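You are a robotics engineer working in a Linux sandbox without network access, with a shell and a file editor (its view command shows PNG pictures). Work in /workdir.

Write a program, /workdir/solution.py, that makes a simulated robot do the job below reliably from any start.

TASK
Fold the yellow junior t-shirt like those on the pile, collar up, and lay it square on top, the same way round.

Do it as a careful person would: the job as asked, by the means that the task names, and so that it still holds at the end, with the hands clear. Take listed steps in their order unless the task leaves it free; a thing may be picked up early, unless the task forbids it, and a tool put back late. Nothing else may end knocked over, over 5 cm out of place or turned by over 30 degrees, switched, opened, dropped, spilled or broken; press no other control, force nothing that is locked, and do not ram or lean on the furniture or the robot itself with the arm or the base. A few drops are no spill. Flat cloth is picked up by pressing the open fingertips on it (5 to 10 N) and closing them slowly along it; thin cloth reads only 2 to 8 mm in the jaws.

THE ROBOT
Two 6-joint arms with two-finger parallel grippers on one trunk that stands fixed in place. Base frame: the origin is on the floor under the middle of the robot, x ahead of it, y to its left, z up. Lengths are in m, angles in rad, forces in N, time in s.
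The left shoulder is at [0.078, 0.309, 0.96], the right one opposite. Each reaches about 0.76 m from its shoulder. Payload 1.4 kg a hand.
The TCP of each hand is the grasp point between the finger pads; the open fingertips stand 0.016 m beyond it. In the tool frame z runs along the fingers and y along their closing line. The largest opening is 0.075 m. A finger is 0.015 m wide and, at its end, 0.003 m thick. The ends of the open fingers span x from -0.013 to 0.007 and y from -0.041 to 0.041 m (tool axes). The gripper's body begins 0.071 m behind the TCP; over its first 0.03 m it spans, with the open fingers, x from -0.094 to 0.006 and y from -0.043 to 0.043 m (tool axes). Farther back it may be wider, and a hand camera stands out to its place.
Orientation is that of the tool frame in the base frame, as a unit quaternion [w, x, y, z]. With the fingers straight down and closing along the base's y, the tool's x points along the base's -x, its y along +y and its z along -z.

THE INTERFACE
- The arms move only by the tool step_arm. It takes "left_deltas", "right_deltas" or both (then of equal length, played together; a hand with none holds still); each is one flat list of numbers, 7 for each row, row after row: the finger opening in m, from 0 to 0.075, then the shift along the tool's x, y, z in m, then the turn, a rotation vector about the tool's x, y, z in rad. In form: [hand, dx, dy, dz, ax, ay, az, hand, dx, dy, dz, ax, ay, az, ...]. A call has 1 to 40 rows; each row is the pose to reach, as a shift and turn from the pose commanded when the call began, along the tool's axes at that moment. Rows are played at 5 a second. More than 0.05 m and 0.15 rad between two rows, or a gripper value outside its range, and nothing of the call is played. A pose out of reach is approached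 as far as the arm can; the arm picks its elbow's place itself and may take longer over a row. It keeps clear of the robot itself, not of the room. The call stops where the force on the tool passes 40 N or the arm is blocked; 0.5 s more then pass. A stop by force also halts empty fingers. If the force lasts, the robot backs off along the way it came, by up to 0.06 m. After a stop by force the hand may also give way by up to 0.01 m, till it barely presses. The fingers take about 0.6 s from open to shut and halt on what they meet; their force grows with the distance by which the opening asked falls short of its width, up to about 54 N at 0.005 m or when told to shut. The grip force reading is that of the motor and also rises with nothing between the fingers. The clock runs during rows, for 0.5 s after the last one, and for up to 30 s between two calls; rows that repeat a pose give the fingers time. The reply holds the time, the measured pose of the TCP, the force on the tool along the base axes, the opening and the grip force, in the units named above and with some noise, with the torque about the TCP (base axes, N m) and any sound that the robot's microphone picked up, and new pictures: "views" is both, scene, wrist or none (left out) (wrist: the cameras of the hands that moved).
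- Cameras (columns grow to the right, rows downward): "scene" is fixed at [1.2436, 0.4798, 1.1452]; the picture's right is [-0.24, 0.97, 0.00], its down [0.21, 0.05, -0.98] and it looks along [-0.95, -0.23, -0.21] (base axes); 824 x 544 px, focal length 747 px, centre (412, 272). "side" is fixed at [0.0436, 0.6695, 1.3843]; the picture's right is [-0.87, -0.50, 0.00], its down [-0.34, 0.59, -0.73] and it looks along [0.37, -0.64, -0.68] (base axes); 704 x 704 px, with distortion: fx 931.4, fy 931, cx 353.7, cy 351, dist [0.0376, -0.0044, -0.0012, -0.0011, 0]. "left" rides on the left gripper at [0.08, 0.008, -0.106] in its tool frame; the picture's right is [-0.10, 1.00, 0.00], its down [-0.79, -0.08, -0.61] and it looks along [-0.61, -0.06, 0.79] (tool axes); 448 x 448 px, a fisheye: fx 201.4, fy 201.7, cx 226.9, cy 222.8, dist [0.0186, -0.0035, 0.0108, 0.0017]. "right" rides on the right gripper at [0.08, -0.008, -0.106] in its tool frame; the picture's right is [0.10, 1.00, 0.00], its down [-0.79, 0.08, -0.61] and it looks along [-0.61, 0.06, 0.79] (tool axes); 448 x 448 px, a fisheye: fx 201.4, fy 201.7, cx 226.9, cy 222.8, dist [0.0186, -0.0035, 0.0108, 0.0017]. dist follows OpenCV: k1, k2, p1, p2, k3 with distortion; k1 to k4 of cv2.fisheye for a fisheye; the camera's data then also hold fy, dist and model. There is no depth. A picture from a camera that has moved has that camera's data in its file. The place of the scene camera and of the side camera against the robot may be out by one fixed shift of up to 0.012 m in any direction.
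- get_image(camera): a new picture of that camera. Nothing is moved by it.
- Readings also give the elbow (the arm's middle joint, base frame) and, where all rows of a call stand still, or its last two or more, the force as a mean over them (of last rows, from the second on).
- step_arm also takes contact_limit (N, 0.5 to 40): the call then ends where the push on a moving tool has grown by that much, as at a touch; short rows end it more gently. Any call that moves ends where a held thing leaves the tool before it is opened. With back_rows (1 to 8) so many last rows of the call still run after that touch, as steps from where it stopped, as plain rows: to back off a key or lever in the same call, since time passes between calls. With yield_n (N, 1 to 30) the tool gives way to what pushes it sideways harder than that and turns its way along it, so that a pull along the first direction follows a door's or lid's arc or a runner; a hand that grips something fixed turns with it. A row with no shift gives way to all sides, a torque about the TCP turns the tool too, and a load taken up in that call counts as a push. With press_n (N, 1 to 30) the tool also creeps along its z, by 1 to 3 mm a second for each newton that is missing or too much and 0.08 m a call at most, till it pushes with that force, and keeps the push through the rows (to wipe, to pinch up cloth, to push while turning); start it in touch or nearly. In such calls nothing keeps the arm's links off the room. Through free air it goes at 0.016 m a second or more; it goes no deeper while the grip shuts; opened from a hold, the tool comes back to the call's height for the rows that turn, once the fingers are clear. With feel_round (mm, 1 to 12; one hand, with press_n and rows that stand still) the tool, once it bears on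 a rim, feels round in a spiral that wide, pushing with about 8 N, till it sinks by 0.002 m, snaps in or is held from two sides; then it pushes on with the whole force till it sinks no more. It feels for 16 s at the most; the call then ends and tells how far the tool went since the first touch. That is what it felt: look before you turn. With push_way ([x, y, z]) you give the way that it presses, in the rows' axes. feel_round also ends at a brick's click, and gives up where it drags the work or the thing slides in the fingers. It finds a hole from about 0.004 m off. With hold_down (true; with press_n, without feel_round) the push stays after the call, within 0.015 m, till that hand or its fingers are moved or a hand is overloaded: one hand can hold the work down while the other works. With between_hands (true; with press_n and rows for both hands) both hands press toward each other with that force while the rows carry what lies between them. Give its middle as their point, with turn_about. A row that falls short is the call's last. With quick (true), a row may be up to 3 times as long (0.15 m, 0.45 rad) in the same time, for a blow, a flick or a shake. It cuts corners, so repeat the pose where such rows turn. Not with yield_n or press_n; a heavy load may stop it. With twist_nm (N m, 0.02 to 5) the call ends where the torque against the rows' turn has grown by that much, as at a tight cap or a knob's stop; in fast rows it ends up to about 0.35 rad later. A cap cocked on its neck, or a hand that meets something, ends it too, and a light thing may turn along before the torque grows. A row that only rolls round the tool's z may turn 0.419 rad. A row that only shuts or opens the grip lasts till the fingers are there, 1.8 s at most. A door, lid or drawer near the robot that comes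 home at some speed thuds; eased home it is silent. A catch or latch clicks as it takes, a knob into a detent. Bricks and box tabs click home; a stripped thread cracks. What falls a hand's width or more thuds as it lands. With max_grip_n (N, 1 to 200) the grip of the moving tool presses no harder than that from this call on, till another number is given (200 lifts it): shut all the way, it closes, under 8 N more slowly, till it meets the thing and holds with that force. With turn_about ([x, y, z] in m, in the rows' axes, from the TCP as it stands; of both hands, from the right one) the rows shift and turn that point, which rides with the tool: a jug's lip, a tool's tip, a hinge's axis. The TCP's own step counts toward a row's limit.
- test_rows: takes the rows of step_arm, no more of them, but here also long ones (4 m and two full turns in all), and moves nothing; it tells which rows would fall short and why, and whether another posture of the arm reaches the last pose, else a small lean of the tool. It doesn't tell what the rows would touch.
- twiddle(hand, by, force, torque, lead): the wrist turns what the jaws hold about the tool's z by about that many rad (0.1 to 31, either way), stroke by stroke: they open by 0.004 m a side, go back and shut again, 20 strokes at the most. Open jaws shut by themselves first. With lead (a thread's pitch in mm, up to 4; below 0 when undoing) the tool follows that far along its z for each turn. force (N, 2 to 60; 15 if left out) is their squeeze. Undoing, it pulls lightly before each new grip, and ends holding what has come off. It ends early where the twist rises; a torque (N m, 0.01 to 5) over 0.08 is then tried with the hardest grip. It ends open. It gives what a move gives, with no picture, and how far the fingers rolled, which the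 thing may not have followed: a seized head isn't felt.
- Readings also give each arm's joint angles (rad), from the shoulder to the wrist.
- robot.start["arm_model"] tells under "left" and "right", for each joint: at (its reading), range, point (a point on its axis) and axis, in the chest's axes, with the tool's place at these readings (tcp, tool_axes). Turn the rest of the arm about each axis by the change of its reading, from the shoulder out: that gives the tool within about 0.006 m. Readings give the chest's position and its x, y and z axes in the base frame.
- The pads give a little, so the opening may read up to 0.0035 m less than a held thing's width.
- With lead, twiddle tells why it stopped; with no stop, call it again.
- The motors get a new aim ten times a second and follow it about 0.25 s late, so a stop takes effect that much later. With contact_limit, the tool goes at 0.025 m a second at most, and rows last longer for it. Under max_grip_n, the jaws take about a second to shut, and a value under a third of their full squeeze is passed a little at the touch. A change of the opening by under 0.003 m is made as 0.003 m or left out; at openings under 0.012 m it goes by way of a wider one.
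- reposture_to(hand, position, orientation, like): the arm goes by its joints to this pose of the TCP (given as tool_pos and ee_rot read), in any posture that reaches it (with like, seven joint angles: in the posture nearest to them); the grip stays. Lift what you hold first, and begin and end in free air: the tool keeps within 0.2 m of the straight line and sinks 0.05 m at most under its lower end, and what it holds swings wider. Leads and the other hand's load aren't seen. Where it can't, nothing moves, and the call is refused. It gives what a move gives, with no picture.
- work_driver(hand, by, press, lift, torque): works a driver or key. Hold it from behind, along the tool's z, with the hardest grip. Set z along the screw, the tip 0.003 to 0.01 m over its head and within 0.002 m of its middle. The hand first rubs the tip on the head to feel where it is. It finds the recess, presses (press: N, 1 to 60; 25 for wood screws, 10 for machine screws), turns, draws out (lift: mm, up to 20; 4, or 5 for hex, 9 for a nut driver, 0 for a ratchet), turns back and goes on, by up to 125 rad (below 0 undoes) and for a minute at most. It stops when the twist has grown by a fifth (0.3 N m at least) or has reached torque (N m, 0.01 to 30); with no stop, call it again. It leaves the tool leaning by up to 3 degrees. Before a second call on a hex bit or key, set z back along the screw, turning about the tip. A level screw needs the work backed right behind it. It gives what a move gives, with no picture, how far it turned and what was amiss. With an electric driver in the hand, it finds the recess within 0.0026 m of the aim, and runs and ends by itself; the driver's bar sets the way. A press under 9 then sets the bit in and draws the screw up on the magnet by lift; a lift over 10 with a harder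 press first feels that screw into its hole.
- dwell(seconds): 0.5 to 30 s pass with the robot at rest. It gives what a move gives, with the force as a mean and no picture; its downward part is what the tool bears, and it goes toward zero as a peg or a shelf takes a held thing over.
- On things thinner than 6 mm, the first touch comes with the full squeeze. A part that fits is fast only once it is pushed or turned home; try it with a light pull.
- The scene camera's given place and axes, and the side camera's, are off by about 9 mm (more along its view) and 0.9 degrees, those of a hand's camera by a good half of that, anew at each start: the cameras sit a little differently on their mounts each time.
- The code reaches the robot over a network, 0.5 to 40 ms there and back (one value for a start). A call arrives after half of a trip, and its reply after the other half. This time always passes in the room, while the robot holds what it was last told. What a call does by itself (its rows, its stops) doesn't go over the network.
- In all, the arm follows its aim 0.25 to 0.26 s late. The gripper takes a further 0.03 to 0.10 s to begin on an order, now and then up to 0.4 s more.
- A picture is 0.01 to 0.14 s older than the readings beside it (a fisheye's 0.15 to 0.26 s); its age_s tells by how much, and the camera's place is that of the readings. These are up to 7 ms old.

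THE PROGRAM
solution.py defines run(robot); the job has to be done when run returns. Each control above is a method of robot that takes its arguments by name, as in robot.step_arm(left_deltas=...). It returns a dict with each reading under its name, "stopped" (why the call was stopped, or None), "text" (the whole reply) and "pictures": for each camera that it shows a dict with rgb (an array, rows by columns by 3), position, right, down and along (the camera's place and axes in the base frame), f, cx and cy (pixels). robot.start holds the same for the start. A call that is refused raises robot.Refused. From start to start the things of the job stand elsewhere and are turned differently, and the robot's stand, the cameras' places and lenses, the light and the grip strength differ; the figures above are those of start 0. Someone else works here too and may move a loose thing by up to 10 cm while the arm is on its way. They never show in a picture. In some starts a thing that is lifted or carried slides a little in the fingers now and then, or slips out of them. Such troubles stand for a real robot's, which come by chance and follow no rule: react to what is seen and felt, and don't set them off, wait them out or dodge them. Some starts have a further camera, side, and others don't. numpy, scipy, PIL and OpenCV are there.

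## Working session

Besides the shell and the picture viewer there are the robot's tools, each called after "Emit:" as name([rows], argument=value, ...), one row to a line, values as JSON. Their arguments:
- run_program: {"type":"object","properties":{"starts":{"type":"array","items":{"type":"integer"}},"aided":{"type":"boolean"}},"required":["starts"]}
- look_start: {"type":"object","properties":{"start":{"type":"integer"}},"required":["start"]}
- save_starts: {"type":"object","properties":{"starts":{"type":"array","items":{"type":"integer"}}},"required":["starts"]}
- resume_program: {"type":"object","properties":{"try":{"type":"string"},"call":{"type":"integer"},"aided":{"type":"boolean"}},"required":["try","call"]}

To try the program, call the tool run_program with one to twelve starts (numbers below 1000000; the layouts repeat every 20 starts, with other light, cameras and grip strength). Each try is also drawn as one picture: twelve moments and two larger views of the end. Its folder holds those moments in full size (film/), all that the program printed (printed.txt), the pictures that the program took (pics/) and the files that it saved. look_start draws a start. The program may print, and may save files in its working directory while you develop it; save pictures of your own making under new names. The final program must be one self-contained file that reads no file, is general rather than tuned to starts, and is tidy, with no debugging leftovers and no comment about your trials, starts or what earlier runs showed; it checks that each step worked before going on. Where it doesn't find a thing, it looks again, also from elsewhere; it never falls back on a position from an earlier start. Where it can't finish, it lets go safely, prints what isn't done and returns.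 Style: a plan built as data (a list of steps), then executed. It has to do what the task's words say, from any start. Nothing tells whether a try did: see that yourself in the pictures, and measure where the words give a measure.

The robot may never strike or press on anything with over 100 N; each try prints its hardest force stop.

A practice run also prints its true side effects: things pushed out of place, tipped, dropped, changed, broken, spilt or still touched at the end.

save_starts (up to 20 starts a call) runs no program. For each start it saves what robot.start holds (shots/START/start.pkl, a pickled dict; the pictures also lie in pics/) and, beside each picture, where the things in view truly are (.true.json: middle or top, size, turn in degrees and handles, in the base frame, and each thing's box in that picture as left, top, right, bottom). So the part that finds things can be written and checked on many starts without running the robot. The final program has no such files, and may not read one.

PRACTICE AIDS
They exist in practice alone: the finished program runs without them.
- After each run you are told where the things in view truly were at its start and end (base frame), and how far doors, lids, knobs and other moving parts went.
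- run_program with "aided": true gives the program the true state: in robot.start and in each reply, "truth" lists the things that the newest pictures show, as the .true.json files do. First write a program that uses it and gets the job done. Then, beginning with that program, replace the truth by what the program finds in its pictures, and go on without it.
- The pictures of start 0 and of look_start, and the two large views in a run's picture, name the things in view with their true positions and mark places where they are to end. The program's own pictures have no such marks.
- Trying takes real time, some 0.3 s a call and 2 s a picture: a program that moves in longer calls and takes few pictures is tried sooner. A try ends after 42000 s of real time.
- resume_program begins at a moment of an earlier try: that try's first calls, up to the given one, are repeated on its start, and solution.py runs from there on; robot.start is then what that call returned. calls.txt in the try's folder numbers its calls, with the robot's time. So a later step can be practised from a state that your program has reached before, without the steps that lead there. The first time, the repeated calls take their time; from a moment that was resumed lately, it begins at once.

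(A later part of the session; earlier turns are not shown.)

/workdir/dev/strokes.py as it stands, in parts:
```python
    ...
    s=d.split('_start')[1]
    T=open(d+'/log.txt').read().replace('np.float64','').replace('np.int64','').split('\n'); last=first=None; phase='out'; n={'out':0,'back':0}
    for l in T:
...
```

```bash
cd /workdir; cp dev/final_097.py solution.py; for s in 260 278; do echo "=== $s"; grep -vE "^\s*(step_arm|test_rows|reposture|get_image|dwell|\[)" runs/108_start$s/log.txt | grep -vE "how|sink|level|width" | sed 's/np.float64//g; s/np.int64//g; s/array//g' | cut -c1-190 ; done; cd dev; python3 t_reg.py 108 | cut -c1-140
```

```text
=== 260
>> survey
   sites Place(middle=([ 0.545, -0.02 ,  0.   ]), heading=(0.7853981633974483)) Place(middle=([0.4, 0.3, 0. ]), heading=(1.7453292519943295)) Place(middle=([0.42, 0.58, 0.  ]), heading=(0.26
>> room_to_spread
   stroke left Stroke(face=(0), side=(0.047999999999999994), distance=(0.095)) Place(middle=([0.619, 0.217, 0.   ]), heading=(0.2081399587919167))
  pile (0.629 0.221 13) true (0.627 0.220 13) (0.621 0.221 14) (0.625 0.217 14)
   stroke right Stroke(face=(1), side=(0.049777777777777775), distance=(0.039999999999999994)) Place(middle=([0.627, 0.258, 0.   ]), heading=(-0.09861979903932028))
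  pile (0.628 0.255 -9) true (0.626 0.257 -8) (0.620 0.255 -7) (0.622 0.250 -8)
   stroke left Stroke(face=(1), side=(-0.021333333333333336), distance=(0.095)) Place(middle=([0.627, 0.353, 0.   ]), heading=(0.17331573626155056))
  pile (0.624 0.355 19) true (0.622 0.350 19) (0.617 0.351 20) (0.620 0.348 20)
   stroke left Stroke(face=(1), side=(0.007111111111111114), distance=(0.062)) Place(middle=([0.606, 0.414, 0.   ]), heading=(0.25153116943798165))
  pile (0.606 0.417 14) true (0.604 0.414 15) (0.599 0.415 16) (0.601 0.412 15)
   stroke left Stroke(face=(1), side=(-0.021333333333333336), distance=(0.073)) Place(middle=([0.579, 0.487, 0.   ]), heading=(0.49831865592632124))
  pile (0.576 0.488 36) true (0.574 0.483 36) (0.577 0.478 37) (0.581 0.476 37)
   stroke left Stroke(face=(1), side=(0.0), distance=(0.062)) Place(middle=([0.54 , 0.539, 0.   ]), heading=(0.620881304506117))
  pile (0.537 0.542 37) true (0.535 0.537 38) (0.537 0.533 39) (0.540 0.532 39)
   stroke left Stroke(face=(1), side=(-0.021333333333333336), distance=(0.062)) Place(middle=([0.493, 0.588, 0.   ]), heading=(0.8626209582738253))
  pile (0.492 0.586 53) true (0.492 0.580 54) (0.488 0.585 54) (0.491 0.584 55)
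   stroke left Stroke(face=(1), side=(0.064), distance=(0.051000000000000004)) Place(middle=([0.464, 0.622, 0.   ]), heading=(0.3900428431818278))
  pile (0.468 0.623 20) true (0.467 0.620 21) (0.463 0.620 22) (0.466 0.618 23)
   stroke left Stroke(face=(3), side=(0.02133333333333333), distance=(0.018)) Place(middle=([0.473, 0.605, 0.   ]), heading=(0.2892305865716096))
  pile (0.475 0.607 14) true (0.472 0.606 14) (0.467 0.607 15) (0.468 0.606 17)
>> SETBACK Setback('the pile is not where it should be')
>> room_to_spread
    drag left 0.04472135954999579 12.000000000000018
    dragged 11.0 [-0.036 -0.013 -0.003]
  pile (0.442 0.596 14) true (0.441 0.594 15) (0.437 0.596 16) (0.439 0.595 17)
>> open_out
  truth open 0.21 hem [[0.351, 0.309, 0.742], [0.389, 0.337, 0.742]] sleeves [[0.456, 0.342, 0.741], [0.277, 0.381, 0.741]] neck [0.379, 0.406, 0.741] corners [[0.267, 0.39, 0.745], [0.31, 0
== CK heap call 179 t=322.2
   take cost 0.40
   took [0.0042, 0.0151]
  truth open 0.27 hem [[0.356, 0.293, 0.742], [0.412, 0.301, 0.742]] sleeves [[0.479, 0.193, 0.741], [0.284, 0.383, 0.741]] neck [0.429, 0.373, 0.741] corners [[0.274, 0.394, 0.745], [0.303,
== CK drawn call 188 t=342.0
   take cost 0.96
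   took [0.0036, 0.0028]
== CK hang3 call 201 t=365.9
>> spread
  truth open 0.66 hem [[0.388, 0.357, 0.742], [0.421, 0.079, 0.745]] sleeves [[0.617, 0.017, 0.741], [0.639, 0.471, 0.741]] neck [0.564, 0.255, 0.743] corners [[0.388, 0.357, 0.742], [0.418,
== CK hem call 207 t=387.8
   take cost 0.04
   took [0.0031, 0.0039]
== CK hang5 call 216 t=403.0
>> room_to_fold
>> fold_in_half
  truth open 0.84 hem [[0.268, 0.357, 0.742], [0.287, 0.11, 0.656]] sleeves [[0.572, -0.033, 0.75], [0.575, 0.322, 0.741]] neck [0.66, 0.194, 0.742] corners [[0.268, 0.357, 0.742], [0.281, 0
== CK print call 223 t=427.0
   flat Place(middle=([0.557, 0.19 , 0.   ]), heading=(-0.06276308329160943)) [-0.151  0.165] 1.0 0.123208
   take cost 0.00
   took [0.0031, 0.002]
== CK hang7 call 232 t=442.7
>> fetch_pile
   stroke left Stroke(face=(3), side=(0.02133333333333333), distance=(0.095)) Place(middle=([0.45 , 0.501, 0.   ]), heading=(-0.08142115246908943))
  pile (0.446 0.503 -15) true (0.445 0.503 -14) (0.442 0.501 -13) (0.443 0.499 -11)
   stroke left Stroke(face=(3), side=(-0.04977777777777778), distance=(0.095)) Place(middle=([0.457, 0.417, 0.   ]), heading=(0.5116165672853812))
  pile (0.460 0.429 28) true (0.460 0.426 29) (0.462 0.424 30) (0.464 0.422 32)
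   stroke left Stroke(face=(1), side=(-0.064), distance=(0.073)) Place(middle=([0.401, 0.479, 0.   ]), heading=(1.2530418385837745))
  pile (0.408 0.481 71) true (0.410 0.476 72) (0.413 0.474 73) (0.412 0.475 75)
   stroke left Stroke(face=(2), side=(-0.030000000000000002), distance=(0.084)) Place(middle=([0.395, 0.399, 0.   ]), heading=(1.6546443606324521))
  pile (0.399 0.407 92) true (0.402 0.403 93) (0.401 0.399 94) (0.399 0.400 97)
   stroke left Stroke(face=(2), side=(-0.006000000000000003), distance=(0.095)) Place(middle=([0.405, 0.312, 0.   ]), heading=(1.6904204299529522))
  pile (0.403 0.318 94) true (0.405 0.314 95) (0.404 0.310 96) (0.402 0.310 99)
   stroke left Stroke(face=(2), side=(-0.036000000000000004), distance=(0.018)) Place(middle=([0.404, 0.3  , 0.   ]), heading=(1.7406641876232947))
  pile (0.404 0.308 97) true (0.407 0.304 98) (0.405 0.301 99) (0.403 0.301 102)
>> fold_onto_pile
  truth open 0.45 hem [[0.472, 0.131, 0.75], [0.668, -0.102, 0.746]] sleeves [[0.679, -0.157, 0.741], [0.466, 0.102, 0.746]] neck [0.611, 0.06, 0.742] corners [[0.433, 0.147, 0.753], [0.358,
== CK print call 330 t=636.9
   half Place(middle=([ 0.532, -0.02 ,  0.   ]), heading=(0.8438206422924037)) -0.08001688332906925 0.11849457170225444 ((-0.08326315727318931), (0.11849457170225444)) 1.0
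   edge -0.069 aside -0.018
   take cost 0.03
   took [0.0028, 0.0064]
>> SETBACK Setback('a hand got too little cloth')
>> fold_onto_pile
  truth open 0.37 hem [[0.433, 0.11, 0.753], [0.638, -0.098, 0.746]] sleeves [[0.653, -0.156, 0.741], [0.421, 0.085, 0.746]] neck [0.563, 0.062, 0.742] corners [[0.386, 0.117, 0.748], [0.351
== CK print call 344 t=686.1
   half Place(middle=([ 0.494, -0.028,  0.   ]), heading=(0.9788059276668903)) -0.056125632081331325 0.12085584973356434 ((-0.07671775535691847), (0.12085584973356434)) 1.0
   edge -0.038 aside -0.032
   take cost 0.01
   took [0.0, 0.0067]
>> SETBACK Setback('a hand got too little cloth')
>> fold_onto_pile
>> SETBACK Setback('the loose shirt is not in sight')
>> fold_onto_pile
>> SETBACK Setback('the loose shirt is not in sight')
>> return_pile
   stroke left Stroke(face=(2), side=(0.054), distance=(0.051000000000000004)) Place(middle=([0.404, 0.257, 0.   ]), heading=(1.2432793214296434))
  pile (0.403 0.265 74) true (0.404 0.262 75) (0.406 0.262 77) (0.403 0.262 81)
   stroke right Stroke(face=(0), side=(0.041999999999999996), distance=(0.051000000000000004)) Place(middle=([0.428, 0.309, 0.   ]), heading=(0.9352393168448057))
  pile (0.435 0.317 55) true (0.434 0.315 56) (0.433 0.322 58) (0.431 0.318 63)
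   stroke left Stroke(face=(3), side=(0.056888888888888885), distance=(0.073)) Place(middle=([0.479, 0.254, 0.   ]), heading=(0.27816242611171993))
  pile (0.481 0.244 10) true (0.479 0.243 11) (0.478 0.245 13) (0.474 0.249 18)
   stroke left Stroke(face=(3), side=(-0.04977777777777778), distance=(0.095)) Place(middle=([0.527, 0.17 , 0.   ]), heading=(0.9431662822659261))
  pile (0.524 0.185 56) true (0.524 0.183 57) (0.523 0.190 59) (0.520 0.186 65)
   stroke left Stroke(face=(3), side=(0.007111111111111114), distance=(0.018)) Place(middle=([0.539, 0.175, 0.   ]), heading=(0.9559795171162316))
  pile (0.543 0.172 54) true (0.543 0.169 55) (0.541 0.178 57) (0.539 0.173 63)
>> done
  final open 0.24 hem [[0.422, 0.046, 0.004], [0.423, 0.026, 0.036]] sleeves [[0.391, -0.126, 0.001], [0.395, 0.0, 0.015]] neck [0.341, -0.005, 0.035] corners [[0.332, 0.009, 0.018], [0.389,
=== 278
>> survey
   sites Place(middle=([0.44, 0.13, 0.  ]), heading=(0.9599310885968813)) Place(middle=([ 0.58, -0.2 ,  0.  ]), heading=(1.7453292519943295)) None
>> room_to_spread
>> open_out
  truth open 0.21 hem [[0.343, 0.07, 0.742], [0.39, 0.079, 0.742]] sleeves [[0.452, 0.052, 0.741], [0.31, 0.168, 0.741]] neck [0.412, 0.145, 0.741] corners [[0.305, 0.181, 0.745], [0.285, 0.
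== CK heap call 11 t=61.5
   take cost 0.37
   took [0.0042, 0.0044]
== CK hang2 call 23 t=85.2
>> spread
  truth open 0.63 hem [[0.322, 0.374, 0.742], [0.387, 0.093, 0.742]] sleeves [[0.578, 0.062, 0.752], [0.588, 0.517, 0.749]] neck [0.484, 0.291, 0.742] corners [[0.322, 0.374, 0.742], [0.384,
== CK hem call 29 t=105.3
   take cost 0.04
   took [0.0033, 0.0031]
== CK hang4 call 37 t=120.1
>> room_to_fold
   stroke left Stroke(face=(2), side=(-0.042), distance=(0.073)) Place(middle=([ 0.625, -0.201,  0.   ]), heading=(1.724201466658783))
  pile (0.628 -0.198 98) true (0.634 -0.200 99) (0.633 -0.206 100) (0.638 -0.200 98)
>> SETBACK Setback('the pile is not where it should be')
>> room_to_fold
>> SETBACK Setback('the pile is not where it should be')
>> room_to_fold
>> SETBACK Setback('the pile is not where it should be')
>> return_pile
   stroke right Stroke(face=(0), side=(0.03599999999999999), distance=(0.073)) Place(middle=([ 0.637, -0.128,  0.   ]), heading=(1.2800959603069046))
  pile (0.637 -0.122 71) true (0.641 -0.126 72) (0.644 -0.131 73) (0.650 -0.129 72)
>> done
  final open 0.88 hem [[0.256, 0.39, 0.742], [0.273, 0.092, 0.742]] sleeves [[0.563, 0.035, 0.741], [0.578, 0.39, 0.741]] neck [0.668, 0.244, 0.742] corners [[0.256, 0.39, 0.742], [0.262, 0.
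108_start242 FL   89 FR  -90 CL  103 CR -103 | right [-169. -206. -230.] left [155. 185. 195.] back -128 neck [98. -3.] pile err [1. 3.] -0 
108_start245 FL   99 FR  -90 CL   98 CR  -98 | right [-168. -213. -229.] left [155. 187. 202.] back -123 neck [96. -4.] pile err [2. 2.] -1 
108_start248 FL   85 FR -102 CL  100 CR  -91 | right [-171. -211. -232.] left [153. 185. 206.] back -122 neck [98. -6.] pile err [2. 3.] -1 
108_start249 FL   93 FR  -88 CL  100 CR  -97 | right [-167. -192. -205.] left [160. 175. 196.] back -133 neck [100. -11.] pile err [2. 4.] -
108_start250 FL   97 FR  -93 CL   98 CR  -99 | right [-170. -208. -220.] left [155. 178. 194.] back -121 neck [101.  -8.] pile err [-0.  5.]
108_start251 FL   89 FR -101 CL   85 CR -103 | right [-168. -191. -199.] left [159. 176. 189.] back -122 neck [104.  -9.] pile err [2. 5.] -
108_start252 FL   90 FR  -96 CL   96 CR -100 | right [-165. -217. -230.] left [159. 174. 195.] back -123 neck [106.  -4.] pile err [-1.  1.]
108_start255 FL   94 FR  -85 CL  102 CR  -96 | right [-167. -212. -224.] left [154. 167. 183.] back -126 neck [106. -11.] pile err [-1.  2.]
108_start264 FL   87 FR -112 CL  100 CR -110 | right [-165. -182. -200.] left [159. 172. 192.] back -126 neck [106.  -5.] pile err [3. 5.] -
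108_start266 FL   90 FR  -81 CL   87 CR -105 | right [-166. -190. -209.] left [157. 171. 181.] back -131 neck [ 99. -10.] pile err [ 1. -0.]
```

```bash
cd /workdir/dev; rm -f ../v/s.png; python3 laid.py l 340 108 > /dev/null
```

```text
(no output)
```

View /workdir/v/s.png

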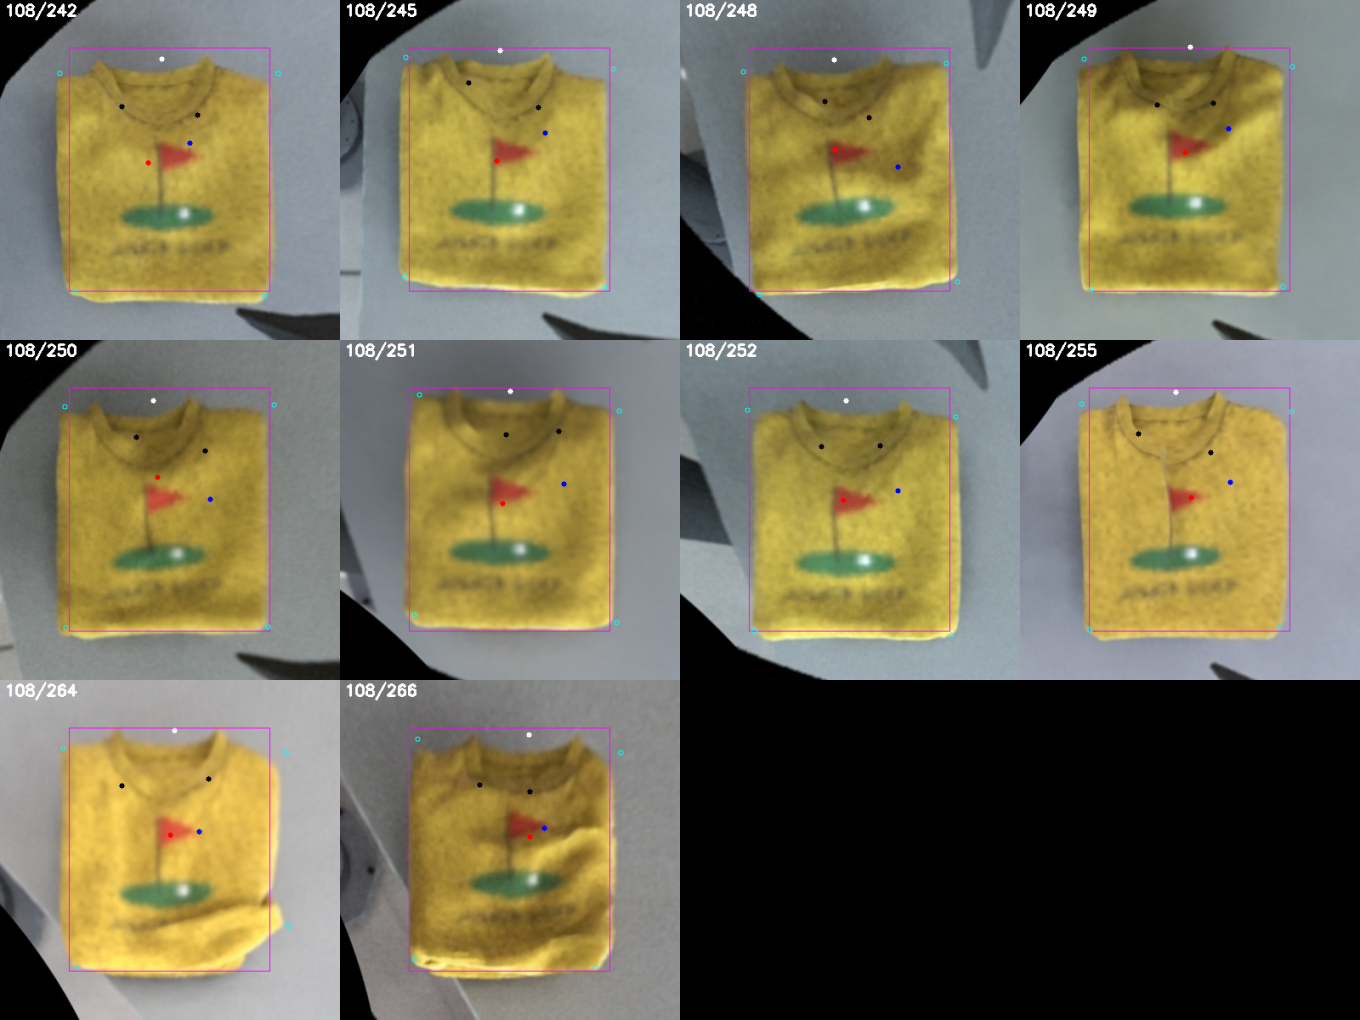

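```bash
cd /workdir; wc -l src/*.py
```

```text
  103 src/a_head.py
  450 src/b_arm.py
  247 src/c_view.py
  231 src/d_find.py
  181 src/e_push.py
  135 src/f_site.py
  387 src/g_job.py
   49 src/h_plan.py
 1783 total
```

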